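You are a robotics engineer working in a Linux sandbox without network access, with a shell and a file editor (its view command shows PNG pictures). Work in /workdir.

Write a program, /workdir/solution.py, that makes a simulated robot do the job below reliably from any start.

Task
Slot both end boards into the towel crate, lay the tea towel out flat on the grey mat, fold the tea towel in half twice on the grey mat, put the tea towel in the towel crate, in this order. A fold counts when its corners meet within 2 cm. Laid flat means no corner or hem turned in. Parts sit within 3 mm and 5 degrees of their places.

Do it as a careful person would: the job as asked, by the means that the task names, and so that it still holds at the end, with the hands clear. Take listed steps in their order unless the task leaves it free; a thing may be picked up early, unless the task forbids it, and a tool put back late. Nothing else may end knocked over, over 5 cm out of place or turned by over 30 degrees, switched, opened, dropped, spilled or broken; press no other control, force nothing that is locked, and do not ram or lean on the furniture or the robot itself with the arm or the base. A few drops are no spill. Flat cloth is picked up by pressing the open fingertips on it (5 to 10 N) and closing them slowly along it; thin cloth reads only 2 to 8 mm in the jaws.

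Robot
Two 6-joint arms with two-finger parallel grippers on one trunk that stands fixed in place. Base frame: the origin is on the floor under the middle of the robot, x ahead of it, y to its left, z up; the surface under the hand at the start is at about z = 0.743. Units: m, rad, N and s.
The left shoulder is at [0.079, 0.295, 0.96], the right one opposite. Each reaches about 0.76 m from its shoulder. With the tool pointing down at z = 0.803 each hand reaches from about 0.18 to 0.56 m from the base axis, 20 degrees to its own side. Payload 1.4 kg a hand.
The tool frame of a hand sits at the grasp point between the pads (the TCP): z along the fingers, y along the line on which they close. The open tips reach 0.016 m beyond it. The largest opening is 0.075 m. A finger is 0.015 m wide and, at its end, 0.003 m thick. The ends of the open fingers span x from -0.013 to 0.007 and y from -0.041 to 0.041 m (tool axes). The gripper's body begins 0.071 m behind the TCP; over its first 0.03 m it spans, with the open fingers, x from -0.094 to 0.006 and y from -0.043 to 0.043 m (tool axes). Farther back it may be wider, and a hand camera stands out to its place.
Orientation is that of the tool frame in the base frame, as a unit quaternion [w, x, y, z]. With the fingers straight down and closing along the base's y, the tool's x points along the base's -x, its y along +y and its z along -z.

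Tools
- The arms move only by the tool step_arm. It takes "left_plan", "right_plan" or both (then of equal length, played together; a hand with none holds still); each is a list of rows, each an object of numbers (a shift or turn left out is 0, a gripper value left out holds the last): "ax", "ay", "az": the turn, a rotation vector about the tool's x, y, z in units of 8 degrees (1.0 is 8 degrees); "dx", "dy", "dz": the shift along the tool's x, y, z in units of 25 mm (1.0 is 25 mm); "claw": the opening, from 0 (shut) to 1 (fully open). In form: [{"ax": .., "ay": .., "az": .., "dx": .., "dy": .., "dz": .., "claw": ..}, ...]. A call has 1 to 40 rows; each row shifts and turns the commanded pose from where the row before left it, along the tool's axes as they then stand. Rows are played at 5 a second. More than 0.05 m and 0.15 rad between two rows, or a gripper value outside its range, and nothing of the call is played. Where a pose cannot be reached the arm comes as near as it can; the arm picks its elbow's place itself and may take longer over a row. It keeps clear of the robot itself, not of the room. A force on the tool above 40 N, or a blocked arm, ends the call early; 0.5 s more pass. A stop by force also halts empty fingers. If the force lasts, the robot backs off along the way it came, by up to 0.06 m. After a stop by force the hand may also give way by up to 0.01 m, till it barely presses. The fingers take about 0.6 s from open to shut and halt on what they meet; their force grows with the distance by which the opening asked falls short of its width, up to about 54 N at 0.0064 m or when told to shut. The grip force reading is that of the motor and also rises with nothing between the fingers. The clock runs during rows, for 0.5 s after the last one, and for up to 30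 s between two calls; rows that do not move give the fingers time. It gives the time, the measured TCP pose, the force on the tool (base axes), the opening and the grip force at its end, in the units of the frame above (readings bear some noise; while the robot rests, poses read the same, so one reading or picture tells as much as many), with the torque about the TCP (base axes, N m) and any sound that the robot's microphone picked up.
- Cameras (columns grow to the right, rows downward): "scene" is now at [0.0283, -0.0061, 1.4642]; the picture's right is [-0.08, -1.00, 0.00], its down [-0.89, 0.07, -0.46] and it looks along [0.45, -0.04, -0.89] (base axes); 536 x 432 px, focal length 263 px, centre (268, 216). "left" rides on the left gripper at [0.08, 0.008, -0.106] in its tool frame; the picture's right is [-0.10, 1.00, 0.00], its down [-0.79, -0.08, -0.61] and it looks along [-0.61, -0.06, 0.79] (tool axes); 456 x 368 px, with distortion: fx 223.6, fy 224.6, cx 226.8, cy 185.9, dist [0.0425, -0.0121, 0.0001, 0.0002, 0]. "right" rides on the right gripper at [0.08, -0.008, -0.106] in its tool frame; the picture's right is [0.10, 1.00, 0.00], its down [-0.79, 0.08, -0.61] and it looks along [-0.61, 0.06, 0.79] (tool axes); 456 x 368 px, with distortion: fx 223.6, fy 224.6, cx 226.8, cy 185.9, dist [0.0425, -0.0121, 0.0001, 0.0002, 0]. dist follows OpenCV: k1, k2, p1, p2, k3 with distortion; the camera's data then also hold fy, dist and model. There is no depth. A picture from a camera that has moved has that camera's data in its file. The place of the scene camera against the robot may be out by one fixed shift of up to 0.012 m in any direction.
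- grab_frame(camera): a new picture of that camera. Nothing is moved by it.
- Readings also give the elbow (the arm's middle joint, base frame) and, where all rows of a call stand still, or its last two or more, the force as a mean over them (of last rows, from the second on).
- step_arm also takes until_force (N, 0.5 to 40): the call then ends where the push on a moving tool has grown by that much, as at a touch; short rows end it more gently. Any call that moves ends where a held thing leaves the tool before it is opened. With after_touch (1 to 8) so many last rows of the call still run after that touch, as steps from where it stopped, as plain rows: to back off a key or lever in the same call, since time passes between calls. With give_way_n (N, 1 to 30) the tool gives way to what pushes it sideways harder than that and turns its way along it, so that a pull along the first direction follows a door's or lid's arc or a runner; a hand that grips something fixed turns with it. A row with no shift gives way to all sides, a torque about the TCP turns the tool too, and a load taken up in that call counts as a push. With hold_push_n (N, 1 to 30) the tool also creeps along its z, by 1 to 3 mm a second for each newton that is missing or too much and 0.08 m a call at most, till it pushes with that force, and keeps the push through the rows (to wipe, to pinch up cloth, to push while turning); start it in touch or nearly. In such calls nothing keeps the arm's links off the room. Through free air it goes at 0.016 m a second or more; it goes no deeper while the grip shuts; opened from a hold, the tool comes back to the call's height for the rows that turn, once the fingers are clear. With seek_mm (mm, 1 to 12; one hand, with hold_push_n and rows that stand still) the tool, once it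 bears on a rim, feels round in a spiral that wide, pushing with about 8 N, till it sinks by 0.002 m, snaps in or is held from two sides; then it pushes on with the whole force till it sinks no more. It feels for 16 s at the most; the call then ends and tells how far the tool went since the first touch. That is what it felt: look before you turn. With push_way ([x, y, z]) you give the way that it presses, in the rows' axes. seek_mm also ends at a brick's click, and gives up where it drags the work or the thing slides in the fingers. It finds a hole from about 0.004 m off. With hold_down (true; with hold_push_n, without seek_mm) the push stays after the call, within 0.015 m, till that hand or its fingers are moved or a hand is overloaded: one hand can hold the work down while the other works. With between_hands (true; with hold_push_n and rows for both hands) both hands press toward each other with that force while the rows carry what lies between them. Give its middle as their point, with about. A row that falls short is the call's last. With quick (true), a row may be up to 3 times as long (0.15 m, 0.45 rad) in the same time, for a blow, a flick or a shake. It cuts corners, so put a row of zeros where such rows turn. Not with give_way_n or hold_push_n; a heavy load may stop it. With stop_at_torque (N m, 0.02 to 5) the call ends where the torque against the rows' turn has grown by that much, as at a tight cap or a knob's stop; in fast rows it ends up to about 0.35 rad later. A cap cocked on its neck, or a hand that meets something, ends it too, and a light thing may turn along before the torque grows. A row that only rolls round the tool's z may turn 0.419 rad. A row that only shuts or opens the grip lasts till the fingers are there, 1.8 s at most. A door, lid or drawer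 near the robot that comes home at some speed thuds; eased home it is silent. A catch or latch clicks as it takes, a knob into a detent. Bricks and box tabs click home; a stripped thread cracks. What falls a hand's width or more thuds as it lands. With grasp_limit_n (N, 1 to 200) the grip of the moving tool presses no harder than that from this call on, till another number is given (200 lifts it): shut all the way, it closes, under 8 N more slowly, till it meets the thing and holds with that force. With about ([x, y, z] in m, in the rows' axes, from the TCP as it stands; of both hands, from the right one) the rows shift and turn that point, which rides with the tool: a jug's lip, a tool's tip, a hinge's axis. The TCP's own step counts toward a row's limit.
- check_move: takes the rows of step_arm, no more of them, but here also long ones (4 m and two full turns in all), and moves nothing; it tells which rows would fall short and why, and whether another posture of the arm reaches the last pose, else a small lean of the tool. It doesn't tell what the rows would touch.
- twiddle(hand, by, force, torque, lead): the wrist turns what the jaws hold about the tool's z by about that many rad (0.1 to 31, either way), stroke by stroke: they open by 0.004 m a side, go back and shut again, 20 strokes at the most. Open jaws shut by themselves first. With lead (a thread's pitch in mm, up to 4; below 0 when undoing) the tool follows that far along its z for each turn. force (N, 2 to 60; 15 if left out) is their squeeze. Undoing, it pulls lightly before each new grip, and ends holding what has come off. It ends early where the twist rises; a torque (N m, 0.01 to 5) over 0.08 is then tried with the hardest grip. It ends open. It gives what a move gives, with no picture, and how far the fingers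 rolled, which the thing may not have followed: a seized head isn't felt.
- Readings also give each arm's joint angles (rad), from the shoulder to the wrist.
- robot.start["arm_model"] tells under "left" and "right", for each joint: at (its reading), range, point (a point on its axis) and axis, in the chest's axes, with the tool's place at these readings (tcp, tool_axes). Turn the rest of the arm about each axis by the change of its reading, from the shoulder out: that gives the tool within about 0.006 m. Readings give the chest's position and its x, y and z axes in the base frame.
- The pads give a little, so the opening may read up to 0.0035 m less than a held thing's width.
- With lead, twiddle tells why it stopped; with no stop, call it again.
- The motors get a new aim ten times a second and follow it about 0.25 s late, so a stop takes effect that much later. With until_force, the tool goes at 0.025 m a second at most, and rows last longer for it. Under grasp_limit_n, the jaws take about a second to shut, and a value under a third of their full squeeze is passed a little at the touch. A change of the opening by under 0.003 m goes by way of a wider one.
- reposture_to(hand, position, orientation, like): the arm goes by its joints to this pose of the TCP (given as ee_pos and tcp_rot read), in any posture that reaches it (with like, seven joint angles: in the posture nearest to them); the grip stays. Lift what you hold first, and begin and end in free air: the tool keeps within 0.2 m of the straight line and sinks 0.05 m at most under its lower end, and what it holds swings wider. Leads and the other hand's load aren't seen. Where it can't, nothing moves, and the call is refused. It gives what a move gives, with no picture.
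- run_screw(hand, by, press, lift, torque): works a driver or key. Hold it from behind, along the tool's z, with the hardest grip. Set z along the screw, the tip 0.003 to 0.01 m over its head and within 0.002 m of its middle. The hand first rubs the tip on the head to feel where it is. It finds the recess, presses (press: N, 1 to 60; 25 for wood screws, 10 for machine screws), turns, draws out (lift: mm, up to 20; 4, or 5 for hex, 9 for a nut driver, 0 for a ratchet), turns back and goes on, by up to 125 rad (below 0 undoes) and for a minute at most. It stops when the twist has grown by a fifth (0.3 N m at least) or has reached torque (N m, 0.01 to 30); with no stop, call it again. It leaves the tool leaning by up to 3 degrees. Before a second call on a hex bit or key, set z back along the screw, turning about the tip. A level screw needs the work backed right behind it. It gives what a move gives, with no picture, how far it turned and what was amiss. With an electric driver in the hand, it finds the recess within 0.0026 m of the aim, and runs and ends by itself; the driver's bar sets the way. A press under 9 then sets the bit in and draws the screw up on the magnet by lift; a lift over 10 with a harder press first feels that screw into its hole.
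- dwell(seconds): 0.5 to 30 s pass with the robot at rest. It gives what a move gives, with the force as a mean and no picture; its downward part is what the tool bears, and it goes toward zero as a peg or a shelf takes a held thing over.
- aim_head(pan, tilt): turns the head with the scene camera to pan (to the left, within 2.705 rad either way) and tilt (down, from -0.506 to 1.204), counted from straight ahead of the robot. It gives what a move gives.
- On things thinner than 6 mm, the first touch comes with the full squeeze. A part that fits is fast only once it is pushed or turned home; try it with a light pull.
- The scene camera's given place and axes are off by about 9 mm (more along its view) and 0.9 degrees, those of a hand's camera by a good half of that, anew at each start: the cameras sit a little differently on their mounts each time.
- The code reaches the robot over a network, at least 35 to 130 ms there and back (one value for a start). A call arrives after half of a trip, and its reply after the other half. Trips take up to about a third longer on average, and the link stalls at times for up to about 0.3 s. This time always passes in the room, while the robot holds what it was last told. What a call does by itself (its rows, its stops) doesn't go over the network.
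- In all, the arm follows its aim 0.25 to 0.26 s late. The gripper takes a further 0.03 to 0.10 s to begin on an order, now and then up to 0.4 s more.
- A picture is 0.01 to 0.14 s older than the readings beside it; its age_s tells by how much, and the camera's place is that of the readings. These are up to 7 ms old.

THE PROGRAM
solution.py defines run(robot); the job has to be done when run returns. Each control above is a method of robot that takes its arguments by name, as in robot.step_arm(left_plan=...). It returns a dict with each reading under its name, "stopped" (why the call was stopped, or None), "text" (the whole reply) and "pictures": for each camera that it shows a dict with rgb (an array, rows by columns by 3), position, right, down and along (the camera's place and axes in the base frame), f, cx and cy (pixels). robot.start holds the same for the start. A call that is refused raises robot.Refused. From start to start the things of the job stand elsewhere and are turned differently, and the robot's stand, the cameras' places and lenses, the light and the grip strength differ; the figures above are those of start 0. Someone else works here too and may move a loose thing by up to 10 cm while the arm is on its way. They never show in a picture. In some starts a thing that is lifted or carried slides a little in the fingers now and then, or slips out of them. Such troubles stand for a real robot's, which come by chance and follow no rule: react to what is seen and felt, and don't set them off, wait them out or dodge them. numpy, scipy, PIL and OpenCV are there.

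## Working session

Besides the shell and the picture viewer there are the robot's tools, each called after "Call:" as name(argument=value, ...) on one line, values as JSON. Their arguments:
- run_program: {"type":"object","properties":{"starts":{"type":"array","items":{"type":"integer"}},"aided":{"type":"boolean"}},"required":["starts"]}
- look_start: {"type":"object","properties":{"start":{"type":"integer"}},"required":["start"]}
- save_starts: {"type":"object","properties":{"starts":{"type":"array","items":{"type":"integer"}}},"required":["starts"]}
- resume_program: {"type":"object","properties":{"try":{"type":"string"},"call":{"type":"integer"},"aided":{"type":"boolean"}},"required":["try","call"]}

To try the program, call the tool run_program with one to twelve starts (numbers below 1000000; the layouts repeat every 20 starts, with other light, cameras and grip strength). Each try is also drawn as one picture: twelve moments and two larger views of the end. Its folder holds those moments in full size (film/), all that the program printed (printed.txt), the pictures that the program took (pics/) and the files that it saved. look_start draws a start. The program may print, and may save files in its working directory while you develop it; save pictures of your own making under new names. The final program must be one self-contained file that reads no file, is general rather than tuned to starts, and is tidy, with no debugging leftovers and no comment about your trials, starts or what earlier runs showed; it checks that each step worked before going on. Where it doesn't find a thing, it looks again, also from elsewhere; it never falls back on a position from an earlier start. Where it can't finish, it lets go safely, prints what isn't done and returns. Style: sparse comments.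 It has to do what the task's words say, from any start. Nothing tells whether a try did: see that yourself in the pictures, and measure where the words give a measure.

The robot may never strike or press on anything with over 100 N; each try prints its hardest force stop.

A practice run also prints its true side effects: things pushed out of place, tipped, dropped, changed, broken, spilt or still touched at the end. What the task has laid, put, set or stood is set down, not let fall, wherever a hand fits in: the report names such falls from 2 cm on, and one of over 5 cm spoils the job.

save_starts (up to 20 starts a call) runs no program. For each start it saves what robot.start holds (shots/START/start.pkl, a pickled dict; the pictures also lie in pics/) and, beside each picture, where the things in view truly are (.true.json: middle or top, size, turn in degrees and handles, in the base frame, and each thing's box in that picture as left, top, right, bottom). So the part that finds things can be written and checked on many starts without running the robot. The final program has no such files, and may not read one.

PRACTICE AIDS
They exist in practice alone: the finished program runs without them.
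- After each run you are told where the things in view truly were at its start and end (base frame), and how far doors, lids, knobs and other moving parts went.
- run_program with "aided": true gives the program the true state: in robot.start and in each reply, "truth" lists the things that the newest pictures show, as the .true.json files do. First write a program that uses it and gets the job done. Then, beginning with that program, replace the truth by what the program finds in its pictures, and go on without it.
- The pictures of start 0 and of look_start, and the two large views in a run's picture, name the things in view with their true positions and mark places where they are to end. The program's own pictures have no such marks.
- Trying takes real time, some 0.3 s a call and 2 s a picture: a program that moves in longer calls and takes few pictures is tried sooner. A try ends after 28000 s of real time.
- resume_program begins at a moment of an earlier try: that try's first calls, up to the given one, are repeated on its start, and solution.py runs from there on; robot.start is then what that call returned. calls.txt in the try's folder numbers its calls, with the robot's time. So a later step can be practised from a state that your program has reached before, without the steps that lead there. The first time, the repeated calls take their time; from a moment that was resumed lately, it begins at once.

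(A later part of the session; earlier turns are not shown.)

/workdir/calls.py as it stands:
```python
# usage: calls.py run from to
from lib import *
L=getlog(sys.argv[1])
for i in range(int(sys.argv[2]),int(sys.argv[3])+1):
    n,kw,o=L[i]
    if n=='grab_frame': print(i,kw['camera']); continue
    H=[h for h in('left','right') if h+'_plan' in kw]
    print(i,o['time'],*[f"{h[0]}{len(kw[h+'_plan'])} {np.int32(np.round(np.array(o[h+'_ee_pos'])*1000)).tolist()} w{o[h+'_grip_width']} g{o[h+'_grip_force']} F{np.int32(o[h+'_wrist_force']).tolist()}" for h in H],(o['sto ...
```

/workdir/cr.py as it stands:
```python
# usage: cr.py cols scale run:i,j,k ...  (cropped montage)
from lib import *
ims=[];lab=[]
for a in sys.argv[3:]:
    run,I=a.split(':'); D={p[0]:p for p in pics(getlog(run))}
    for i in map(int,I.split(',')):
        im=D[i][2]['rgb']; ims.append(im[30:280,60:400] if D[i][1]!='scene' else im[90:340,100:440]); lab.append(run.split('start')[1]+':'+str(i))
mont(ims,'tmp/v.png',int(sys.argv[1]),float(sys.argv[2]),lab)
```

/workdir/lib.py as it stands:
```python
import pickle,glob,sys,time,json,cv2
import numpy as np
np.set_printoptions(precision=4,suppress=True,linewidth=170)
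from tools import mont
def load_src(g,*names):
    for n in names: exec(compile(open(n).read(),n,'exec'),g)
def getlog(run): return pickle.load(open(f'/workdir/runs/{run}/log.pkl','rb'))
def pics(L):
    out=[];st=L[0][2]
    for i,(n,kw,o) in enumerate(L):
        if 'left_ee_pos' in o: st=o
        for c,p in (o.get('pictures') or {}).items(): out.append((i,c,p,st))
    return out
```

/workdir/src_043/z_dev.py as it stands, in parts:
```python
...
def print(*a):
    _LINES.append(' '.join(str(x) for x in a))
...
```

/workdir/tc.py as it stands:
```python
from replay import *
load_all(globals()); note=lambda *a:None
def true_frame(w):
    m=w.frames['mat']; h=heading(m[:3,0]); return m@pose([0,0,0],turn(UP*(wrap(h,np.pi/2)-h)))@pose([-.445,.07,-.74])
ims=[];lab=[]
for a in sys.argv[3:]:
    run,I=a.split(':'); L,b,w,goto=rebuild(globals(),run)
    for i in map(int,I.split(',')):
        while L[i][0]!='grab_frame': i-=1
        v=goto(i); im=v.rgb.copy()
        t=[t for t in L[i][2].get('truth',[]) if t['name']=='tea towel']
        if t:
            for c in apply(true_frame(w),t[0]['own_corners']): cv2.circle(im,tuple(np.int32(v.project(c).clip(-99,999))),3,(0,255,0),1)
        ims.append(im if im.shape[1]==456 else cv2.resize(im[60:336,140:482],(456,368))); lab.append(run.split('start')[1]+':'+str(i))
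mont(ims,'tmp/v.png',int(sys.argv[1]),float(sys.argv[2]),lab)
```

Call:
run_program(starts=[0,2,3,5,6,7,8,9,11,14,17,19], aided=true)

```text
start 0: the program ran to its end; ended at 789 s after 394 calls; force stops 0; side effects: none; picture: runs/043_start0/film.png
truly, at the start (base frame, m): end board middle [0.254, 0.306, 0.778], turned -67.0 degrees; end board middle [0.3, 0.326, 0.778], turned -67.0 degrees; tea towel middle [0.498, 0.309, 0.759], its own corners [[0.451, 0.386, 0.741], [0.403, 0.274, 0.741], [0.595, 0.3, 0.741], [0.554, 0.376, 0.741]], 24% lying open; grey mat top [0.445, -0.07, 0.743], turned -90.0 degrees; towel crate top [0.405, -0.465, 0.748], turned -90.0 degrees; board rest middle [0.277, 0.316, 0.75], turned -67.0 degrees
truly, at the end (base frame, m): end board middle [0.239, -0.464, 0.781], turned 90.0 degrees; end board middle [0.569, -0.465, 0.781], turned -90.0 degrees; tea towel middle [0.409, -0.042, 0.747], its own corners [[0.532, 0.192, 0.745], [0.332, 0.131, 0.759], [0.318, -0.253, 0.774], [0.542, -0.226, 0.744]], 79% lying open; grey mat top [0.445, -0.07, 0.743], turned -90.0 degrees; towel crate top [0.405, -0.465, 0.748], turned -90.0 degrees; towel crate middle [0.405, -0.465, 0.77], turned -90.0 degrees; board rest middle [0.276, 0.316, 0.75], turned -67.0 degrees
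! BOARDS DONE 180
wall 1615 cpu 61

start 2: the program ran to its end; ended at 791 s after 405 calls; force stops 0; side effects: none; picture: runs/043_start2/film.png
truly, at the start (base frame, m): end board middle [0.265, 0.355, 0.778], turned -102.0 degrees; end board middle [0.314, 0.344, 0.778], turned -102.0 degrees; tea towel middle [0.498, 0.309, 0.759], its own corners [[0.451, 0.386, 0.741], [0.403, 0.274, 0.741], [0.595, 0.3, 0.741], [0.554, 0.376, 0.741]], 24% lying open; grey mat top [0.445, -0.07, 0.743], turned -90.0 degrees; towel crate top [0.405, -0.465, 0.748], turned -90.0 degrees; board rest middle [0.29, 0.35, 0.75], turned -102.0 degrees
truly, at the end (base frame, m): end board middle [0.24, -0.464, 0.781], turned 90.0 degrees; end board middle [0.57, -0.464, 0.781], turned -90.0 degrees; tea towel middle [0.368, -0.032, 0.748], its own corners [[0.315, 0.218, 0.75], [0.547, 0.021, 0.753], [0.3, -0.279, 0.756], [0.507, -0.089, 0.744]], 56% lying open; grey mat top [0.445, -0.07, 0.743], turned -90.0 degrees; towel crate top [0.405, -0.465, 0.748], turned -90.0 degrees; towel crate middle [0.405, -0.465, 0.77], turned -90.0 degrees; board rest middle [0.287, 0.35, 0.75], turned -100.0 degrees
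! BOARDS DONE 189
wall 1401 cpu 59

start 3: the program ran to its end; ended at 682 s after 379 calls; force stops 0; side effects: none; picture: runs/043_start3/film.png
truly, at the start (base frame, m): end board middle [0.29, 0.353, 0.778], turned -81.0 degrees; end board middle [0.339, 0.36, 0.778], turned -81.0 degrees; tea towel middle [0.498, 0.309, 0.759], its own corners [[0.451, 0.386, 0.741], [0.403, 0.274, 0.741], [0.595, 0.3, 0.741], [0.554, 0.376, 0.741]], 24% lying open; grey mat top [0.445, -0.07, 0.743], turned -90.0 degrees; towel crate top [0.405, -0.465, 0.748], turned -90.0 degrees; board rest middle [0.315, 0.357, 0.75], turned -81.0 degrees
truly, at the end (base frame, m): end board middle [0.24, -0.463, 0.781], turned -90.0 degrees; end board middle [0.569, -0.465, 0.781], turned -90.0 degrees; tea towel middle [0.436, -0.453, 0.754], its own corners [[0.335, -0.497, 0.766], [0.335, -0.504, 0.762], [0.311, -0.495, 0.751], [0.307, -0.5, 0.749]], 26% lying open; grey mat top [0.445, -0.07, 0.743], turned -90.0 degrees; towel crate top [0.405, -0.464, 0.748], turned -90.0 degrees; board rest middle [0.311, 0.357, 0.75], turned -78.0 degrees; towel crate middle [0.405, -0.464, 0.77], turned -90.0 degrees
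! BOARDS DONE 268
! END 679 28
wall 1071 cpu 45

start 5: the program ran to its end; ended at 748 s after 409 calls; force stops 0; side effects: none; picture: runs/043_start5/film.png
truly, at the start (base frame, m): end board middle [0.237, 0.328, 0.778], turned -96.0 degrees; end board middle [0.287, 0.323, 0.778], turned -96.0 degrees; tea towel middle [0.498, 0.309, 0.759], its own corners [[0.451, 0.386, 0.741], [0.403, 0.274, 0.741], [0.595, 0.3, 0.741], [0.554, 0.376, 0.741]], 24% lying open; grey mat top [0.445, -0.07, 0.743], turned -90.0 degrees; towel crate top [0.405, -0.465, 0.748], turned -90.0 degrees; board rest middle [0.262, 0.326, 0.75], turned -96.0 degrees; towel crate middle [0.405, -0.465, 0.77], turned -90.0 degrees
truly, at the end (base frame, m): end board middle [0.24, -0.465, 0.781], turned 90.0 degrees; end board middle [0.57, -0.465, 0.781], turned -90.0 degrees; tea towel middle [0.46, -0.05, 0.746], its own corners [[0.299, -0.264, 0.744], [0.61, -0.26, 0.748], [0.632, 0.153, 0.747], [0.323, 0.16, 0.762]], 94% lying open; grey mat top [0.445, -0.07, 0.743], turned -90.0 degrees; towel crate top [0.405, -0.465, 0.748], turned -90.0 degrees; towel crate middle [0.405, -0.465, 0.77], turned -90.0 degrees; board rest middle [0.261, 0.326, 0.75], turned -96.0 degrees
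! BOARDS DONE 183
wall 1357 cpu 49

start 6: the program ran to its end; ended at 789 s after 387 calls; force stops 0; side effects: none; picture: runs/043_start6/film.png
truly, at the start (base frame, m): end board middle [0.275, 0.32, 0.778], turned -83.0 degrees; end board middle [0.324, 0.327, 0.778], turned -83.0 degrees; tea towel middle [0.498, 0.309, 0.759], its own corners [[0.451, 0.386, 0.741], [0.403, 0.274, 0.741], [0.595, 0.3, 0.741], [0.554, 0.376, 0.741]], 24% lying open; grey mat top [0.445, -0.07, 0.743], turned -90.0 degrees; towel crate top [0.405, -0.465, 0.748], turned -90.0 degrees; board rest middle [0.3, 0.324, 0.75], turned -83.0 degrees
truly, at the end (base frame, m): end board middle [0.24, -0.464, 0.781], turned 90.0 degrees; end board middle [0.57, -0.465, 0.781], turned -90.0 degrees; tea towel middle [0.443, -0.079, 0.746], its own corners [[0.589, 0.148, 0.749], [0.291, 0.115, 0.748], [0.299, -0.3, 0.749], [0.539, -0.253, 0.744]], 92% lying open; grey mat top [0.445, -0.07, 0.743], turned -90.0 degrees; towel crate top [0.405, -0.465, 0.748], turned -90.0 degrees; towel crate middle [0.405, -0.465, 0.77], turned -90.0 degrees; board rest middle [0.298, 0.324, 0.75], turned -82.0 degrees
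! BOARDS DONE 188
wall 1598 cpu 59

start 7: the program ran to its end; ended at 720 s after 335 calls; force stops 5, the hardest at 40 N; side effects: tt crate tipped; picture: runs/043_start7/film.png
truly, at the start (base frame, m): end board middle [0.298, 0.356, 0.778], turned -84.0 degrees; end board middle [0.348, 0.361, 0.778], turned -84.0 degrees; tea towel middle [0.498, 0.309, 0.759], its own corners [[0.451, 0.386, 0.741], [0.403, 0.274, 0.741], [0.595, 0.3, 0.741], [0.554, 0.376, 0.741]], 24% lying open; grey mat top [0.445, -0.07, 0.743], turned -90.0 degrees; towel crate top [0.405, -0.465, 0.748], turned -90.0 degrees; board rest middle [0.323, 0.358, 0.75], turned -84.0 degrees; towel crate middle [0.405, -0.465, 0.77], turned -90.0 degrees
truly, at the end (base frame, m): end board middle [0.296, 0.355, 0.778], turned -84.0 degrees; end board middle [0.381, 0.051, 0.747], turned 129.0 degrees; tea towel middle [0.428, -0.142, 0.825], its own corners [[0.485, -0.058, 0.815], [0.53, -0.11, 0.81], [0.413, -0.224, 0.806], [0.466, -0.147, 0.815]], 18% lying open; towel crate top [0.38, -0.177, 0.799], turned 94.0 degrees; board rest middle [0.32, 0.358, 0.75], turned -84.0 degrees
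wall 1014 cpu 112

start 8: the program ran to its end; ended at 833 s after 447 calls; force stops 1, the hardest at 40 N; side effects: none; picture: runs/043_start8/film.png
truly, at the start (base frame, m): end board middle [0.242, 0.327, 0.778], turned -81.0 degrees; end board middle [0.292, 0.335, 0.778], turned -81.0 degrees; tea towel middle [0.498, 0.309, 0.759], its own corners [[0.451, 0.386, 0.741], [0.403, 0.274, 0.741], [0.595, 0.3, 0.741], [0.554, 0.376, 0.741]], 24% lying open; grey mat top [0.445, -0.07, 0.743], turned -90.0 degrees; towel crate top [0.405, -0.465, 0.748], turned -90.0 degrees; board rest middle [0.267, 0.331, 0.75], turned -81.0 degrees; towel crate middle [0.405, -0.465, 0.77], turned -90.0 degrees
truly, at the end (base frame, m): end board middle [0.239, -0.462, 0.781], turned 90.0 degrees; end board middle [0.57, -0.465, 0.781], turned -90.0 degrees; tea towel middle [0.425, -0.435, 0.756], its own corners [[0.359, -0.5, 0.761], [0.347, -0.497, 0.777], [0.317, -0.515, 0.749], [0.313, -0.507, 0.749]], 24% lying open; grey mat top [0.445, -0.07, 0.743], turned -90.0 degrees; towel crate top [0.405, -0.464, 0.748], turned -90.0 degrees; towel crate middle [0.405, -0.464, 0.77], turned -90.0 degrees; board rest middle [0.266, 0.331, 0.75], turned -81.0 degrees
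! BOARDS DONE 282
! END 830 47
wall 1413 cpu 55

start 9: the program ran to its end; ended at 521 s after 276 calls; force stops 0; side effects: none; picture: runs/043_start9/film.png
truly, at the start (base frame, m): end board middle [0.255, 0.318, 0.778], turned -82.0 degrees; end board middle [0.305, 0.325, 0.778], turned -82.0 degrees; tea towel middle [0.498, 0.309, 0.759], its own corners [[0.451, 0.386, 0.741], [0.403, 0.274, 0.741], [0.595, 0.3, 0.741], [0.554, 0.376, 0.741]], 24% lying open; grey mat top [0.445, -0.07, 0.743], turned -90.0 degrees; towel crate top [0.405, -0.465, 0.748], turned -90.0 degrees; board rest middle [0.28, 0.322, 0.75], turned -82.0 degrees
truly, at the end (base frame, m): end board middle [0.239, -0.465, 0.781], turned 90.0 degrees; end board middle [0.57, -0.466, 0.781], turned -90.0 degrees; tea towel middle [0.454, -0.402, 0.768], its own corners [[0.54, -0.264, 0.745], [0.517, -0.271, 0.746], [0.321, -0.499, 0.756], [0.317, -0.513, 0.749]], 28% lying open; grey mat top [0.445, -0.07, 0.743], turned -90.0 degrees; towel crate top [0.405, -0.465, 0.748], turned -90.0 degrees; towel crate middle [0.405, -0.465, 0.77], turned -90.0 degrees; board rest middle [0.279, 0.322, 0.75], turned -82.0 degrees
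! BOARDS DONE 180
! END 518 334
wall 930 cpu 35

start 11: the program ran to its end; ended at 605 s after 320 calls; force stops 0; side effects: none; picture: runs/043_start11/film.png
truly, at the start (base frame, m): end board middle [0.248, 0.348, 0.778], turned -80.0 degrees; end board middle [0.298, 0.357, 0.778], turned -80.0 degrees; tea towel middle [0.498, 0.309, 0.759], its own corners [[0.451, 0.386, 0.741], [0.403, 0.274, 0.741], [0.595, 0.3, 0.741], [0.554, 0.376, 0.741]], 24% lying open; grey mat top [0.445, -0.07, 0.743], turned -90.0 degrees; towel crate top [0.405, -0.465, 0.748], turned -90.0 degrees; board rest middle [0.273, 0.352, 0.75], turned -80.0 degrees; towel crate middle [0.405, -0.465, 0.77], turned -90.0 degrees
truly, at the end (base frame, m): end board middle [0.24, -0.465, 0.781], turned 90.0 degrees; end board middle [0.57, -0.465, 0.781], turned -90.0 degrees; tea towel middle [0.418, -0.44, 0.757], its own corners [[0.3, -0.5, 0.764], [0.37, -0.456, 0.755], [0.322, -0.507, 0.749], [0.324, -0.511, 0.754]], 23% lying open; grey mat top [0.445, -0.07, 0.743], turned -90.0 degrees; towel crate top [0.405, -0.465, 0.748], turned -90.0 degrees; board rest middle [0.271, 0.352, 0.75], turned -79.0 degrees; towel crate middle [0.405, -0.465, 0.77], turned -90.0 degrees
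! BOARDS DONE 228
! END 602 83
wall 982 cpu 40

start 14: the program ran to its end; ended at 818 s after 446 calls; force stops 0; side effects: none; picture: runs/043_start14/film.png
truly, at the start (base frame, m): end board middle [0.302, 0.314, 0.778], turned -90.0 degrees; end board middle [0.352, 0.315, 0.778], turned -90.0 degrees; tea towel middle [0.498, 0.309, 0.759], its own corners [[0.451, 0.386, 0.741], [0.403, 0.274, 0.741], [0.595, 0.3, 0.741], [0.554, 0.376, 0.741]], 24% lying open; grey mat top [0.445, -0.07, 0.743], turned -90.0 degrees; towel crate top [0.405, -0.465, 0.748], turned -90.0 degrees; board rest middle [0.327, 0.315, 0.75], turned -90.0 degrees
truly, at the end (base frame, m): end board middle [0.24, -0.465, 0.781], turned 90.0 degrees; end board middle [0.571, -0.465, 0.781], turned -90.0 degrees; tea towel middle [0.391, -0.039, 0.75], its own corners [[0.403, 0.105, 0.75], [0.44, 0.088, 0.771], [0.284, -0.266, 0.744], [0.581, -0.168, 0.744]], 59% lying open; grey mat top [0.445, -0.07, 0.743], turned -90.0 degrees; towel crate top [0.405, -0.465, 0.748], turned -90.0 degrees; towel crate middle [0.405, -0.465, 0.77], turned -90.0 degrees; board rest middle [0.325, 0.315, 0.75], turned -88.0 degrees
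! BOARDS DONE 227
wall 1470 cpu 50

start 17: the program ran to its end; ended at 886 s after 437 calls; force stops 0; side effects: none; picture: runs/043_start17/film.png
truly, at the start (base frame, m): end board middle [0.269, 0.319, 0.778], turned -80.0 degrees; end board middle [0.318, 0.328, 0.778], turned -80.0 degrees; tea towel middle [0.498, 0.309, 0.759], its own corners [[0.451, 0.386, 0.741], [0.403, 0.274, 0.741], [0.595, 0.3, 0.741], [0.554, 0.376, 0.741]], 24% lying open; grey mat top [0.445, -0.07, 0.743], turned -90.0 degrees; towel crate top [0.405, -0.465, 0.748], turned -90.0 degrees; board rest middle [0.294, 0.323, 0.75], turned -80.0 degrees; towel crate middle [0.405, -0.465, 0.77], turned -90.0 degrees
truly, at the end (base frame, m): end board middle [0.239, -0.464, 0.781], turned 90.0 degrees; end board middle [0.57, -0.466, 0.781], turned -90.0 degrees; tea towel middle [0.371, 0.008, 0.75], its own corners [[0.386, 0.12, 0.767], [0.403, -0.031, 0.76], [0.386, 0.155, 0.749], [0.38, 0.15, 0.748]], 29% lying open; grey mat top [0.445, -0.07, 0.743], turned -90.0 degrees; towel crate top [0.404, -0.465, 0.748], turned -90.0 degrees; towel crate middle [0.404, -0.465, 0.77], turned -90.0 degrees; board rest middle [0.292, 0.323, 0.75], turned -79.0 degrees
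! BOARDS DONE 212
wall 1473 cpu 60

start 19: the program ran to its end; ended at 918 s after 453 calls; force stops 0; side effects: none; picture: runs/043_start19/film.png
truly, at the start (base frame, m): end board middle [0.251, 0.337, 0.778], turned -95.0 degrees; end board middle [0.301, 0.332, 0.778], turned -95.0 degrees; tea towel middle [0.498, 0.309, 0.759], its own corners [[0.451, 0.386, 0.741], [0.403, 0.274, 0.741], [0.595, 0.3, 0.741], [0.554, 0.376, 0.741]], 24% lying open; grey mat top [0.445, -0.07, 0.743], turned -90.0 degrees; towel crate top [0.405, -0.465, 0.748], turned -90.0 degrees; board rest middle [0.276, 0.335, 0.75], turned -95.0 degrees; towel crate middle [0.405, -0.465, 0.77], turned -90.0 degrees
truly, at the end (base frame, m): end board middle [0.24, -0.466, 0.781], turned 90.0 degrees; end board middle [0.57, -0.466, 0.781], turned -90.0 degrees; tea towel middle [0.411, -0.442, 0.758], its own corners [[0.286, -0.519, 0.75], [0.315, -0.518, 0.749], [0.307, -0.499, 0.75], [0.312, -0.493, 0.749]], 26% lying open; grey mat top [0.445, -0.07, 0.743], turned -90.0 degrees; towel crate top [0.405, -0.465, 0.748], turned -90.0 degrees; board rest middle [0.273, 0.335, 0.75], turned -94.0 degrees; towel crate middle [0.405, -0.465, 0.77], turned -90.0 degrees
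! BOARDS DONE 186
! END 916 37
wall 1523 cpu 52
```

```bash
cd /workdir; grep -v -E "ease|fits" runs/043_start7/out.txt | cut -c1-190 | head -70
```

```text
[21 24s] drift left [0.79]
[21 24s] drift right [0.78]
[23 29s] boards [[311, 356, 776], [361, 363, 776]] [0, 1] [([298, 356, 778], -84.0, 0), ([348, 361, 778], -84.0, 0)]
[25 36s]   sight {'second board': (123, 0.81)} [([298, 356, 778], -84.0, 0), ([348, 361, 778], -84.0, 0)] [([405, -465, 748], -90.0, None)]
[29 43s] took left 0.0072 [-1, -2, 1]
[32 50s] stood [1, 0, -5] [-6.1, 6.4, 1.7] [([296, 355, 778], -84.0, 0), ([374, 10, 778], -54.0, 1)]
[36 58s] boards [[386, 9, 776], [308, 357, 776]] [0, 1] [([296, 355, 778], -84.0, 0), ([375, 10, 776], -55.0, 0)]
[38 67s]   sight {'first board': (114, 0.95)} [([296, 355, 778], -84.0, 0), ([375, 10, 776], -55.0, 0)] [([405, -465, 748], -90.0, None)]
[42 73s] took right 0.0075 [1, -2, 2]
[45 79s]   sight {'first board': (50, 0.83), 'crate': (144, 0.95)} [([296, 355, 778], -84.0, 0), ([544, -481, 848], -90.0, 13)] [([405, -465, 748], -90.0, None)]
[45 79s]   grip [47, 6, 26] [0.2395, 0.5722, -0.6458] [-3, 2, 0]
[63 97s]   sight {'first board': (50, 0.85), 'crate': (152, 0.93)} [([296, 355, 778], -84.0, 0), ([541, -482, 842], -91.0, 12)] [([405, -465, 748], -90.0, None)]
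[63 97s]   grip [38, 4, 32] [0.0918, 0.7742, -0.4371] [-1, 2, 0]
[80 114s]   sight {'first board': (53, 0.9), 'crate': (153, 0.94)} [([296, 355, 778], -84.0, 0), ([540, -483, 842], -91.0, 12)] [([405, -465, 748], -90.0, None)]
[80 114s]   grip [34, 3, 37] [-0.0745, 0.8901, -0.3927] [-2, 1, 0]
[97 132s] failed the first board does not find its slots
[100 140s] stood [0, 6, -2] [-1.0, 0.0, -0.2] [([296, 355, 778], -84.0, 0), ([359, 32, 776], 126.0, 1)]
[104 149s] failed the crate is not to be seen
[105 149s] failed the crate is not to be seen
[106 149s] failed the crate is not to be seen
[107 149s] failed the crate is not to be seen
[108 149s] failed the crate is not to be seen
[109 149s] failed the crate is not to be seen
[110 149s] failed the crate is not to be seen
[111 149s] failed the crate is not to be seen
[112 149s] look 0.23 0.24 [0.0, 0.0, 0.2, 0.0] [252, 207, 132, 106] [[58, 42, 0], [85, -77, 0], [-99, -16, 0], [-45, 51, 0]] gaps [122, 86, 194] dent 154
[116 162s] pinch {'left': ([460, 348], -45, 0.06, 0.0, 'c0:57', 0.0043)}
[123 182s] pinch {'right': ([461, 163], -35, 0.06, 0.0, 'c2:34', 0.0)}
[128 190s] pinch {'right': ([474, 160], -35, 0.072, 0.0, 'c2:60', 0.003)}
[133 198s] taut 0.0264 0.2636
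[135 200s] hanging [[733, 83, 1062], [661, 35, 908], [730, -210, 1049], [758, -159, 937]] 0.17
[140 211s] look 0.40 0.34 [0.0, 0.6, 0.0, 0.0] [346, 393, 193, 54] [[157, 34, -25], [125, -4, -27], [-154, 54, 29], [-128, -84, 24]] gaps [50, 141, 312] dent 154
[144 223s] pinch {'right': ([457, -135], 96, 0.042, 0.61, 'c2:114', 0.0029)}
[147 231s] failed the towel is out of reach
[154 245s] look 0.21 0.17 [0.0, 0.7, 0.2, 0.0] [211, 143, 188, 99] [[76, 14, 3], [42, -45, -1], [-103, 28, -5], [-15, 3, 3]] gaps [68, 92, 180] dent 154
[156 252s] failed the towel is no longer where it was seen
[160 259s] look 0.21 0.17 [0.0, 0.7, 0.2, 0.0] [211, 143, 188, 99] [[76, 15, 3], [42, -45, -1], [-104, 27, -5], [-14, 3, 3]] gaps [69, 93, 180] dent 154
[162 266s] failed the towel is no longer where it was seen
[166 274s] look 0.21 0.17 [0.0, 0.7, 0.4, 0.0] [211, 146, 187, 99] [[76, 15, 3], [42, -45, -1], [-104, 27, -5], [-14, 3, 3]] gaps [69, 93, 180] dent 154
[168 282s] failed the towel is no longer where it was seen
[172 289s] look 0.21 0.17 [0.0, 0.7, 0.4, 0.0] [213, 142, 189, 100] [[76, 14, 3], [42, -46, -1], [-104, 28, -5], [-14, 3, 3]] gaps [69, 93, 180] dent 154
[174 296s] failed the towel is no longer where it was seen
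[178 304s] look 0.21 0.17 [0.0, 0.7, 0.3, 0.0] [212, 142, 189, 100] [[76, 15, 3], [42, -45, -1], [-104, 27, -5], [-14, 3, 3]] gaps [69, 93, 180] dent 153
[180 311s] failed the towel is no longer where it was seen
[184 319s] look 0.21 0.17 [0.0, 0.7, 0.5, 0.0] [211, 144, 189, 100] [[76, 15, 3], [42, -45, -1], [-104, 27, -5], [-14, 3, 3]] gaps [69, 93, 180] dent 153
[186 327s] failed the towel is no longer where it was seen
[190 334s] look 0.21 0.17 [0.0, 0.7, 0.5, 0.0] [212, 145, 189, 99] [[76, 14, 3], [42, -45, -1], [-104, 28, -5], [-14, 3, 3]] gaps [69, 93, 180] dent 154
[192 343s] failed the towel is no longer where it was seen
[196 350s] look 0.21 0.17 [0.0, 0.7, 0.5, 0.0] [212, 144, 189, 100] [[76, 15, 3], [42, -45, -1], [-104, 27, -5], [-14, 3, 3]] gaps [69, 93, 180] dent 153
[198 358s] failed the towel is no longer where it was seen
[202 366s] look 0.21 0.17 [0.0, 0.7, 0.6, 0.0] [212, 145, 189, 99] [[76, 15, 3], [42, -45, -1], [-104, 27, -5], [-14, 3, 3]] gaps [69, 93, 180] dent 153
[204 373s] failed the towel is no longer where it was seen
[208 381s] look 0.21 0.17 [0.0, 0.6, 0.5, 0.0] [212, 144, 189, 100] [[76, 15, 3], [42, -45, -1], [-104, 27, -5], [-14, 3, 3]] gaps [69, 93, 180] dent 153
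[210 389s] failed the towel is no longer where it was seen
[214 396s] look 0.21 0.17 [0.0, 0.7, 0.5, 0.0] [212, 143, 189, 100] [[76, 14, 3], [42, -45, -1], [-104, 28, -5], [-14, 3, 3]] gaps [69, 93, 180] dent 153
[215 404s] failed stopped in row 22 (right hand): the force on the tool passed its limit at 40 N (the readings are from after the stop); the commanded pose is now the measured one
[219 412s] look 0.21 0.17 [0.0, 0.7, 0.5, 0.0] [212, 143, 189, 100] [[76, 14, 3], [42, -45, -1], [-104, 28, -5], [-14, 3, 3]] gaps [69, 93, 180] dent 153
[220 419s] failed stopped in row 22 (right hand): the force on the tool passed its limit at 40 N (the readings are from after the stop); the commanded pose is now the measured one
[224 427s] look 0.21 0.17 [0.0, 0.7, 0.5, 0.0] [212, 145, 189, 99] [[76, 15, 3], [42, -45, -1], [-104, 28, -5], [-14, 3, 3]] gaps [69, 93, 180] dent 153
[226 434s] failed the towel is no longer where it was seen
[230 442s] look 0.21 0.17 [0.0, 0.0, 0.7, 0.5] [142, 188, 159, 154] [[44, 64, 3], [62, -3, -1], [-93, -53, -5], [-12, -8, 3]] gaps [69, 93, 180] dent 154
[232 450s] failed the towel is no longer where it was seen
[236 458s] look 0.21 0.17 [0.0, 0.0, 0.7, 0.4] [142, 190, 159, 153] [[44, 64, 3], [62, -2, -1], [-93, -54, -5], [-12, -8, 3]] gaps [69, 93, 181] dent 154
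[238 465s] failed the towel is no longer where it was seen
[242 472s] look 0.21 0.17 [0.0, 0.0, 0.7, 0.4] [143, 188, 156, 154] [[45, 63, 3], [61, -3, -1], [-94, -52, -5], [-12, -7, 3]] gaps [68, 93, 181] dent 154
[244 480s] failed the towel is no longer where it was seen
[248 487s] look 0.21 0.18 [0.0, 0.7, 0.4, 0.0] [209, 142, 188, 102] [[76, 14, 3], [42, -46, -1], [-104, 29, -5], [-14, 4, 3]] gaps [69, 93, 181] dent 153
[250 495s] failed the towel is no longer where it was seen
[254 503s] look 0.21 0.17 [0.0, 0.8, 0.5, 0.0] [212, 143, 188, 98] [[76, 15, 3], [42, -45, -1], [-105, 27, -5], [-14, 3, 3]] gaps [68, 93, 181] dent 153
[255 511s] failed stopped in row 22 (right hand): the force on the tool passed its limit at 40 N (the readings are from after the stop); the commanded pose is now the measured one
```

View /workdir/runs/043_start7/film.png

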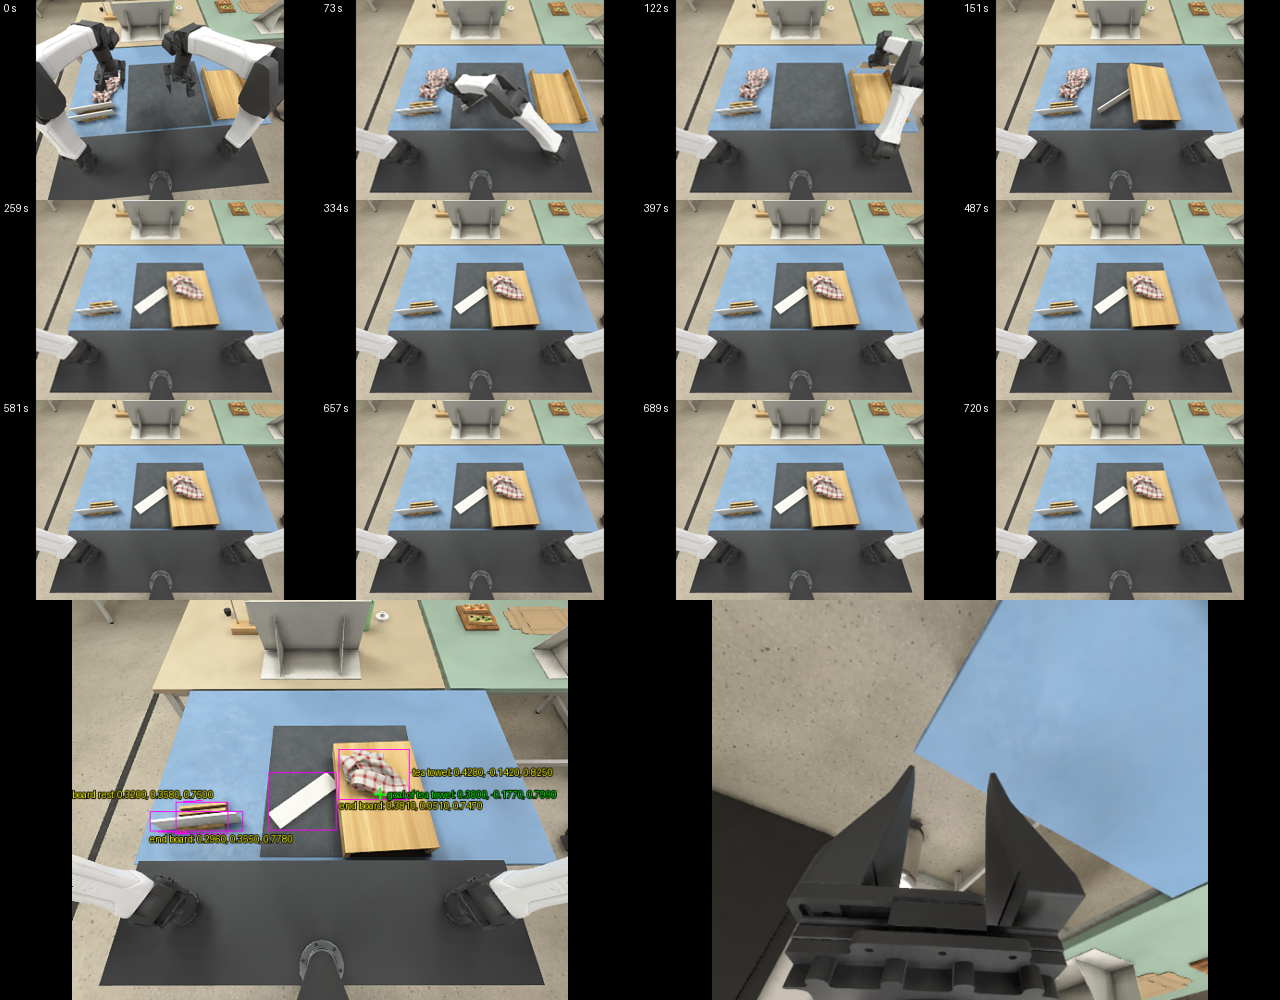

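```bash
cd /workdir; grep -E "ease" runs/043_start7/out.txt | sed 's/None/_/g; s/, /,/g' | cut -c1-150; python3 calls.py 043_start7 93 103 | cut -c1-150; echo; for r in runs/043_start*; do echo $r $(grep -c "  grip" $r/out.txt) $(grep -h "failed" $r/out.txt | head -4 | cut -c1-70); done
```

```text
[46 81s]   ease (-3.5,2.5,4.5) (-14,-38) 0 [-1,6,8] [-5,5,4] [-11,-35] [([570,-483,851],-91.0,14)] [([405,-465,748],-90.0,_)]
[47 82s]   ease (-3.5,2.5,4.5) (-7,-35) 0 [0,4,8] [-3,3,6] [-4,-32] [([569,-486,846],-92.0,14)] [([405,-465,748],-90.0,_)]
[48 84s]   ease (-3.5,2.5,4.5) (17,-13) 0 [0,4,7] [6,11,15] [-2,-24] [([577,-493,841],-92.0,16)] [([405,-465,748],-90.0,_)]
[54 88s]   ease (-3.5,-1.5,4.5) (17,-13) 5 [-15,-11,-8] [-3,3,6] [-2,-20] [([567,-488,840],-92.0,17)] [([405,-465,748],-90.0,_)]
[58 92s]   ease (1.5,_,4.5) (17,-13) 3 [-7,-11,-6] [0,0,4] [-2,-20] [([566,-488,840],-92.0,16)] [([405,-465,748],-90.0,_)]
[59 93s]   ease (_,_,_) (17,17) 0 [-7,-11,-6] [0,0,6] [-1,6] [([566,-485,829],-92.0,16)] [([405,-465,748],-90.0,_)]
[60 93s]   ease (_,_,-1.5) (17,17) 1 [-7,-11,-8] [0,1,5] [-1,7] [([566,-485,828],-92.0,16)] [([405,-465,748],-90.0,_)]
[61 95s]   ease (_,0,0) (30,30) 0 [-10,-12,-13] [-1,2,1] [0,13] [([572,-484,826],-91.0,5)] [([405,-465,748],-90.0,_)]
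[64 99s]   ease (-3.5,3.5,5.5) (-14,-38) 0 [-1,5,9] [-4,4,7] [-11,-35] [([570,-483,851],-91.0,13)] [([405,-465,748],-90.0,_)]
[65 100s]   ease (-3.5,3.5,5.5) (-7,-35) 0 [0,4,8] [-3,4,6] [-6,-35] [([569,-486,848],-91.0,14)] [([405,-465,748],-90.0,_)]
[66 101s]   ease (-3.5,3.5,5.5) (17,-13) 0 [-1,4,7] [3,10,13] [-1,-24] [([575,-491,842],-91.0,15)] [([405,-465,748],-90.0,_)]
[72 106s]   ease (-3.5,-2.5,5.5) (17,-13) 5 [-16,-11,-8] [-2,4,6] [-2,-20] [([567,-488,839],-91.0,16)] [([405,-465,748],-90.0,_)]
[76 109s]   ease (2.5,_,5.5) (17,-13) 3 [-7,-11,-8] [1,2,5] [-1,-20] [([567,-488,839],-91.0,16)] [([405,-465,748],-90.0,_)]
[77 110s]   ease (_,_,_) (17,17) 0 [-7,-11,-8] [-1,2,4] [-2,7] [([565,-485,828],-91.0,16)] [([405,-465,748],-90.0,_)]
[77 110s]   ease (_,_,-2.5) (17,17) 0 [-7,-11,-8] [-1,2,4] [-2,7] [([565,-485,828],-91.0,16)] [([405,-465,748],-90.0,_)]
[78 112s]   ease (_,0,0) (30,30) 0 [-10,-13,-12] [1,1,1] [1,16] [([572,-484,825],-91.0,5)] [([405,-465,748],-90.0,_)]
[81 116s]   ease (-3.5,5,7) (-14,-38) 0 [-2,8,10] [-5,7,9] [-10,-35] [([573,-482,851],-91.0,14)] [([405,-465,748],-90.0,_)]
[82 117s]   ease (-3.5,5,7) (-7,-35) 0 [-1,6,9] [-4,4,6] [-4,-32] [([569,-484,845],-91.0,14)] [([405,-465,748],-90.0,_)]
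[83 118s]   ease (-3.5,5,7) (17,-13) 0 [0,7,9] [5,13,17] [-2,-24] [([577,-493,841],-91.0,16)] [([405,-465,748],-90.0,_)]
[89 123s]   ease (-3.5,-4,7) (17,-13) 5 [-15,-8,-6] [-1,6,8] [-2,-20] [([569,-489,839],-91.0,17)] [([405,-465,748],-90.0,_)]
[93 126s]   ease (4,_,7) (17,-13) 3 [-5,-8,-5] [2,4,5] [-1,-20] [([567,-489,839],-91.0,16)] [([405,-465,748],-90.0,_)]
[94 128s]   ease (_,_,_) (17,17) 0 [-5,-8,-5] [0,4,7] [-2,6] [([567,-485,828],-91.0,16)] [([405,-465,748],-90.0,_)]
[95 128s]   ease (_,_,-4) (17,17) 1 [-5,-8,-8] [1,4,5] [-1,7] [([567,-485,828],-91.0,16)] [([405,-465,748],-90.0,_)]
[96 130s]   ease (_,0,0) (30,30) 0 [-8,-12,-13] [1,4,2] [0,15] [([573,-485,825],-90.0,5)] [([405,-465,748],-90.0,_)]
93 126.4 r1 [559, -517, 866] w0.0075 g49.7 F[-1, 0, 0]  
94 127.6 r3 [559, -508, 858] w0.0075 g50.0 F[3, 0, 2]  
95 128.3 r1 [558, -509, 858] w0.0075 g49.9 F[2, 0, 2]  
96 129.7 r3 [571, -506, 857] w0.0075 g50.3 F[-11, 1, 2]  
97 131.9 r8 [533, -508, 871] w0.0075 g50.2 F[8, 0, -1]  
98 132.8 r1 [530, -507, 880] w0.0075 g50.2 F[-6, 0, -1]  
99 138.7 r26 [342, 52, 814] w0.0075 g49.6 F[0, 0, -1]  
100 140.1 r4 [344, 55, 803] w0.0075 g49.6 F[-1, 0, 0]  
101 143.3 r7 [343, 57, 802] w0.0306 g0.1 F[0, 0, -1]  
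102 144.7 r4 [344, 56, 850] w0.0306 g0.1 F[-4, -2, 0]  
103 149.1 r19 [190, -562, 976] w0.0306 g0.0 F[2, -4, 2]  

runs/043_start0 2 [142 253s] failed the towel is out of reach [156 287s] failed the towel is out of reach [170 320s] failed the towel is out of reach [184 353s] failed the towel is out of reach
runs/043_start11 3 [43 76s] failed stopped in row 6 (right hand): the held thing left the
runs/043_start14 4 [378 658s] failed a layer of the towel stays behind [389 688s] failed the towel is out of reach
runs/043_start17 2 [93 162s] failed stopped in row 6 (right hand): the held thing left th
runs/043_start19 2
runs/043_start2 2 [317 592s] failed the towel is out of reach [327 617s] failed the towel is out of reach [342 651s] failed the towel is out of reach [357 687s] failed the towel is out of reach
runs/043_start3 5 [140 208s] failed the first board does not find its slots
runs/043_start5 2 [305 535s] failed a layer of the towel stays behind
runs/043_start6 2
runs/043_start7 3 [97 132s] failed the first board does not find its slots [104 149s] failed the crate is not to be seen [105 149s] failed the crate is not to be seen [106 149s] failed the crate is not to be seen
runs/043_start8 5 [141 214s] failed the first board does not find its slots [305 545s] failed stopped in row 18 (right hand): the force on the too
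runs/043_start9 2
```

```bash
cd /workdir; for s in 3 8 14 11; do grep -E "sight|  grip" runs/043_start$s/out.txt | sed 's/None/_/g; s/, /,/g; s/\[(\[40.*//' | cut -c1-150; echo; done; ./py cr.py 4 0.8 043_start7:38,45 043_start9:38,45
```

```text
[28 38s]   sight {'second board': (137,0.85)} [([290,353,778],-81.0,0),([339,360,778],-81.0,0)] 
[41 67s]   sight {'first board': (152,1.0)} [([289,352,778],-80.0,0),([372,12,776],-52.0,0)] 
[48 80s]   sight {'first board': (104,0.98),'crate': (145,0.97)} [([289,352,778],-80.0,0),([544,-463,851],-90.0,13)] 
[48 80s]   grip [13,0,19] [0.2372,-0.0894,0.0693] [-1,1,0]
[68 111s]   sight {'first board': (108,0.65)} [([289,352,778],-80.0,0),([570,-466,781],-90.0,0)] 
[81 140s]   sight {'first board': (153,1.0)} [([370,8,776],-52.0,0),([570,-466,781],-90.0,0)] 
[88 155s]   sight {'first board': (107,0.99),'crate': (135,0.87)} [([275,-468,852],91.0,15),([570,-466,781],-90.0,0)] 
[88 155s]   grip [4,-3,-1] [0.0653,0.0321,0.2651] [0,-2,0]
[104 172s]   sight {'first board': (108,1.0),'crate': (145,0.92)} [([273,-469,853],90.0,14),([570,-466,781],-90.0,0)] 
[104 172s]   grip [11,-2,-2] [0.223,0.0408,0.5084] [1,-2,0]
[122 189s]   sight {'first board': (106,0.99),'crate': (150,0.94)} [([275,-466,853],91.0,14),([570,-466,781],-90.0,0)] 
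[122 189s]   grip [9,-2,1] [0.2774,0.0217,0.4542] [1,0,0]
[149 231s]   sight {'first board': (151,0.97)} [([364,7,776],126.0,0),([569,-466,781],-90.0,0)] 
[156 247s]   sight {'first board': (107,1.0),'crate': (143,0.92)} [([274,-466,852],-89.0,15),([569,-466,781],-90.0,0)] 
[156 247s]   grip [13,-2,3] [0.1741,-0.0452,0.23] [1,-3,0]

[28 39s]   sight {'second board': (133,0.84)} [([242,327,778],-81.0,0),([292,335,778],-81.0,0)] 
[41 69s]   sight {'first board': (137,1.0)} [([242,327,778],-81.0,0),([371,10,776],-54.0,0)] 
[48 81s]   sight {'first board': (79,0.84),'crate': (147,0.97)} [([242,327,778],-81.0,0),([542,-465,853],-90.0,14)] 
[48 81s]   grip [4,11,34] [-0.4036,0.4809,-0.4039] [-2,0,0]
[69 114s]   sight {'first board': (102,0.64)} [([242,327,778],-81.0,0),([570,-466,781],-90.0,0)] 
[82 144s]   sight {'first board': (138,0.99)} [([371,10,776],-54.0,0),([570,-466,781],-90.0,0)] 
[89 159s]   sight {'first board': (86,0.95),'crate': (146,0.93)} [([275,-467,852],90.0,15),([570,-466,781],-90.0,0)] 
[89 159s]   grip [4,2,29] [-0.1833,0.0249,0.2936] [1,-1,0]
[107 178s]   sight {'first board': (86,0.96),'crate': (153,0.96)} [([273,-470,853],90.0,14),([570,-466,781],-90.0,0)] 
[107 178s]   grip [13,2,32] [-0.2325,-0.0128,0.2961] [1,-2,0]
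[121 193s]   sight {'first board': (86,0.96),'crate': (150,0.96)} [([273,-467,854],91.0,14),([570,-466,781],-90.0,0)] 
[121 193s]   grip [11,2,37] [-0.3158,-0.0403,0.1354] [1,-2,0]
[150 242s]   sight {'first board': (136,0.99)} [([366,12,776],-53.0,0),([569,-466,781],-90.0,0)] 
[157 258s]   sight {'first board': (87,0.95),'crate': (144,0.92)} [([271,-465,850],90.0,15),([569,-466,781],-90.0,0)] 
[157 258s]   grip [0,2,24] [-0.2094,-0.0879,0.1739] [0,-4,0]

[25 38s]   sight {'first board': (91,0.51)} [([302,314,778],-90.0,0),([352,315,778],-90.0,0)] 
[38 68s]   sight {'first board': (109,0.76)} [([301,314,778],-89.0,0),([370,12,776],-53.0,0)] 
[45 81s]   sight {'first board': (79,0.91),'crate': (142,0.97)} [([301,314,778],-89.0,0),([544,-466,849],-90.0,13)] 
[45 81s]   grip [16,5,13] [-0.0163,0.1645,-0.5833] [-1,2,0]
[70 106s]   sight {'first board': (75,0.86),'crate': (152,0.95)} [([301,314,778],-89.0,0),([540,-460,844],-90.0,12)] 
[70 106s]   grip [27,5,11] [-0.0709,0.3788,-0.538] [-2,2,0]
[91 126s]   sight {'first board': (77,0.89),'crate': (152,0.97)} [([301,314,778],-89.0,0),([540,-464,845],-90.0,13)] 
[91 126s]   grip [27,4,12] [-0.0773,0.4895,-0.6189] [-2,1,0]
[113 161s]   sight {'first board': (93,0.52)} [([301,314,778],-89.0,0),([571,-465,781],-90.0,0)] 
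[126 190s]   sight {'first board': (120,0.83)} [([369,12,776],-53.0,0),([571,-465,781],-90.0,0)] 
[133 206s]   sight {'first board': (78,0.9),'crate': (144,0.95)} [([274,-467,851],91.0,16),([571,-465,781],-90.0,0)] 
[133 206s]   grip [11,0,21] [-0.0916,0.0228,0.0824] [-1,0,0]

[25 37s]   sight {'first board': (115,0.82)} [([248,348,778],-80.0,0),([298,357,778],-80.0,0)] 
[38 67s]   sight {'first board': (145,1.0)} [([248,348,778],-79.0,0),([370,12,776],-53.0,0)] 
[47 90s]   sight {'first board': (144,0.99)} [([248,348,778],-79.0,0),([374,6,776],-52.0,0)] 
[54 103s]   sight {'first board': (62,0.63),'crate': (136,0.96)} [([248,348,778],-79.0,0),([545,-466,852],-90.0,13)] 
[54 103s]   grip [14,4,25] [-0.1857,0.371,-0.3593] [-1,1,0]
[82 142s]   sight {'first board': (118,0.79)} [([248,348,778],-79.0,0),([570,-465,781],-90.0,0)] 
[95 172s]   sight {'first board': (144,1.0)} [([365,11,776],-53.0,0),([570,-465,781],-90.0,0)] 
[102 188s]   sight {'first board': (92,0.95),'crate': (146,0.97)} [([274,-465,850],91.0,15),([570,-465,781],-90.0,0)] 
[102 188s]   grip [5,0,29] [-0.0846,-0.0658,0.0686] [0,-1,0]
[121 207s]   sight {'first board': (89,0.94),'crate': (146,0.94)} [([274,-468,853],90.0,14),([570,-465,781],-90.0,0)] 
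[121 207s]   grip [15,2,33] [0.066,-0.1224,-0.0111] [2,-1,0]
```

View /workdir/tmp/v.png

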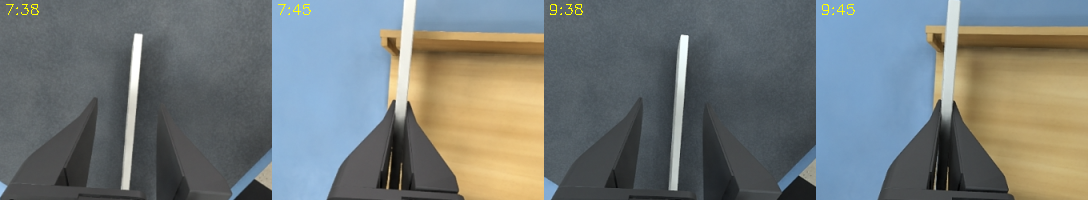

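```bash
cd /workdir; for r in runs/040_start*; do echo -n "$(grep -c '  grip' $r/out.txt) "; done; echo; f(){ grep -E "ease" runs/043_start$1/out.txt | sed -n $2 | python3 -c "
import sys,re
for l in sys.stdin:
    l=l.replace('None','_').replace(', ',',').split('ease')[1]; print(l.rsplit(' [(',1)[0])"; echo; }; f 3 11,24p; f 3 35,42p; f 8 11,18p; f 14 3,16p; ./py tc.py 3 1 043_start7:38,45 043_start9:45
```

```text
2 3 4 2 0 9 8 0 5 3 2 6 
 (-3.5,2.5,4.5) (-7,-35) 0 [-3,3,6] [-4,2,5] [-6,-33] [([247,-465,854],89.0,16)]
 (-3.5,2.5,4.5) (17,-13) 0 [-3,4,6] [-4,3,5] [11,-18] [([247,-465,839],90.0,16)]
 (-3.5,-1.5,4.5) (17,-13) 0 [-3,4,6] [-4,3,5] [11,-18] [([247,-465,839],90.0,16)]
 (1.5,_,4.5) (17,-13) 3 [7,4,7] [-2,2,5] [12,-21] [([246,-464,840],89.0,16)]
 (_,_,_) (17,17) 0 [7,4,7] [-1,2,5] [11,5] [([246,-467,828],89.0,14)]
 (_,_,-1.5) (17,17) 5 [7,4,-4] [0,2,-2] [10,6] [([249,-467,828],91.0,15)]
 (_,0,0) (30,30) 0 [4,1,-2] [-2,1,-2] [15,9] [([242,-466,827],91.0,4)]
 (-3.5,3.5,5.5) (-14,-38) 0 [-1,5,7] [-1,5,6] [-12,-34] [([247,-462,859],91.0,16)]
 (-3.5,3.5,5.5) (-7,-35) 0 [-4,4,7] [-5,3,6] [-5,-33] [([247,-465,855],90.0,17)]
 (-3.5,3.5,5.5) (17,-13) 0 [-2,4,6] [-4,2,4] [10,-19] [([248,-465,841],90.0,17)]
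 (-3.5,-2.5,5.5) (17,-13) 0 [-2,4,6] [-4,2,4] [10,-19] [([248,-465,841],90.0,17)]
 (2.5,_,5.5) (17,-13) 3 [8,4,8] [-2,1,4] [11,-21] [([248,-463,842],90.0,16)]
 (_,_,_) (17,17) 0 [8,4,8] [-2,1,4] [11,5] [([247,-467,829],90.0,14)]
 (_,_,-2.5) (17,17) 7 [8,4,-7] [-1,2,-2] [11,7] [([250,-466,828],91.0,15)]

 (-3.5,2.5,4.5) (-7,-35) 0 [-4,4,7] [-4,2,5] [-5,-32] [([247,-463,853],-91.0,16)]
 (-3.5,2.5,4.5) (17,-13) 0 [-4,4,7] [-3,3,5] [10,-18] [([246,-463,838],-91.0,16)]
 (-3.5,-1.5,4.5) (17,-13) 0 [-4,4,7] [-3,3,5] [10,-18] [([246,-463,838],-91.0,16)]
 (1.5,_,4.5) (17,-13) 3 [6,4,8] [-1,2,4] [11,-21] [([246,-461,839],-91.0,16)]
 (_,_,_) (17,17) 0 [6,4,8] [0,2,4] [10,4] [([246,-464,828],-91.0,14)]
 (_,_,-1.5) (17,17) 5 [6,4,-4] [1,3,-2] [9,6] [([249,-463,827],-89.0,15)]
 (_,0,0) (30,30) 0 [3,2,-2] [1,1,0] [32,31] [([240,-463,804],-90.0,2)]
 (_,_,_) (np.float64(64.10193879346593),np.float64(64.10193879346593)) 0 [2,1,-1] [1,1,-1] [54,55] [([240,-463,782],-90.0,1)]

 (-3.5,2.5,4.5) (-7,-35) 0 [-4,5,9] [-4,3,6] [-6,-33] [([245,-466,853],89.0,16)]
 (-3.5,2.5,4.5) (17,-13) 0 [-4,5,7] [-6,2,5] [11,-19] [([245,-467,838],89.0,16)]
 (-3.5,-1.5,4.5) (17,-13) 0 [-4,5,7] [-6,2,5] [11,-19] [([245,-467,838],89.0,16)]
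 (1.5,_,4.5) (17,-13) 3 [6,5,8] [-4,1,3] [11,-22] [([246,-465,840],90.0,16)]
 (_,_,_) (17,17) 0 [6,5,8] [-3,1,4] [10,4] [([246,-468,828],89.0,14)]
 (_,_,-1.5) (17,17) 7 [6,5,-2] [-1,1,-2] [9,5] [([249,-468,828],91.0,15)]
 (_,0,0) (30,30) 0 [3,4,1] [-1,0,-2] [15,11] [([241,-466,825],91.0,4)]
 (-3.5,3.5,5.5) (-14,-38) 0 [-1,6,7] [-2,4,5] [-12,-35] [([246,-462,859],91.0,17)]

 (-3.5,2.5,4.5) (17,-13) 0 [-3,5,8] [1,5,9] [-1,-24] [([572,-469,843],-91.0,15)]
 (-3.5,-1.5,4.5) (17,-13) 5 [-14,-9,-3] [-4,0,4] [5,-15] [([565,-465,834],-91.0,16)]
 (1.5,_,4.5) (17,-13) 3 [-4,-9,-1] [-2,-1,4] [5,-19] [([565,-466,836],-92.0,16)]
 (_,_,_) (17,17) 0 [-4,-9,-1] [-2,-1,7] [2,1] [([565,-463,829],-92.0,16)]
 (_,_,-1.5) (17,17) 7 [-4,-9,-20] [1,-1,-2] [2,3] [([561,-464,829],-90.0,18)]
 (_,0,0) (30,30) 0 [-7,-8,-18] [-2,1,-2] [7,6] [([569,-464,827],-90.0,5)]
 (-3.5,3.5,5.5) (-14,-38) 0 [-1,6,9] [-2,5,7] [-12,-35] [([571,-467,854],-91.0,16)]
 (-3.5,3.5,5.5) (-7,-35) 0 [-2,5,8] [-3,4,7] [-8,-34] [([570,-466,852],-91.0,16)]
 (-3.5,3.5,5.5) (17,-13) 0 [-2,4,7] [-4,4,7] [-3,-27] [([569,-465,848],-91.0,16)]
 (-3.5,-2.5,5.5) (17,-13) 5 [-2,-11,-2] [-4,3,7] [-4,-25] [([568,-464,846],-91.0,17)]
 (2.5,_,5.5) (17,-13) 3 [8,-11,-2] [-3,2,5] [-3,-29] [([567,-465,848],-90.0,18)]
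 (_,_,_) (17,17) 0 [8,-11,-2] [-3,2,6] [-3,-2] [([567,-461,835],-91.0,16)]
 (_,_,-2.5) (17,17) 4 [8,-11,-12] [-2,2,-2] [-4,2] [([563,-461,833],-89.0,16)]
 (_,0,0) (30,30) 0 [5,-13,-10] [-3,4,2] [-3,6] [([574,-460,833],-90.0,3)]
```

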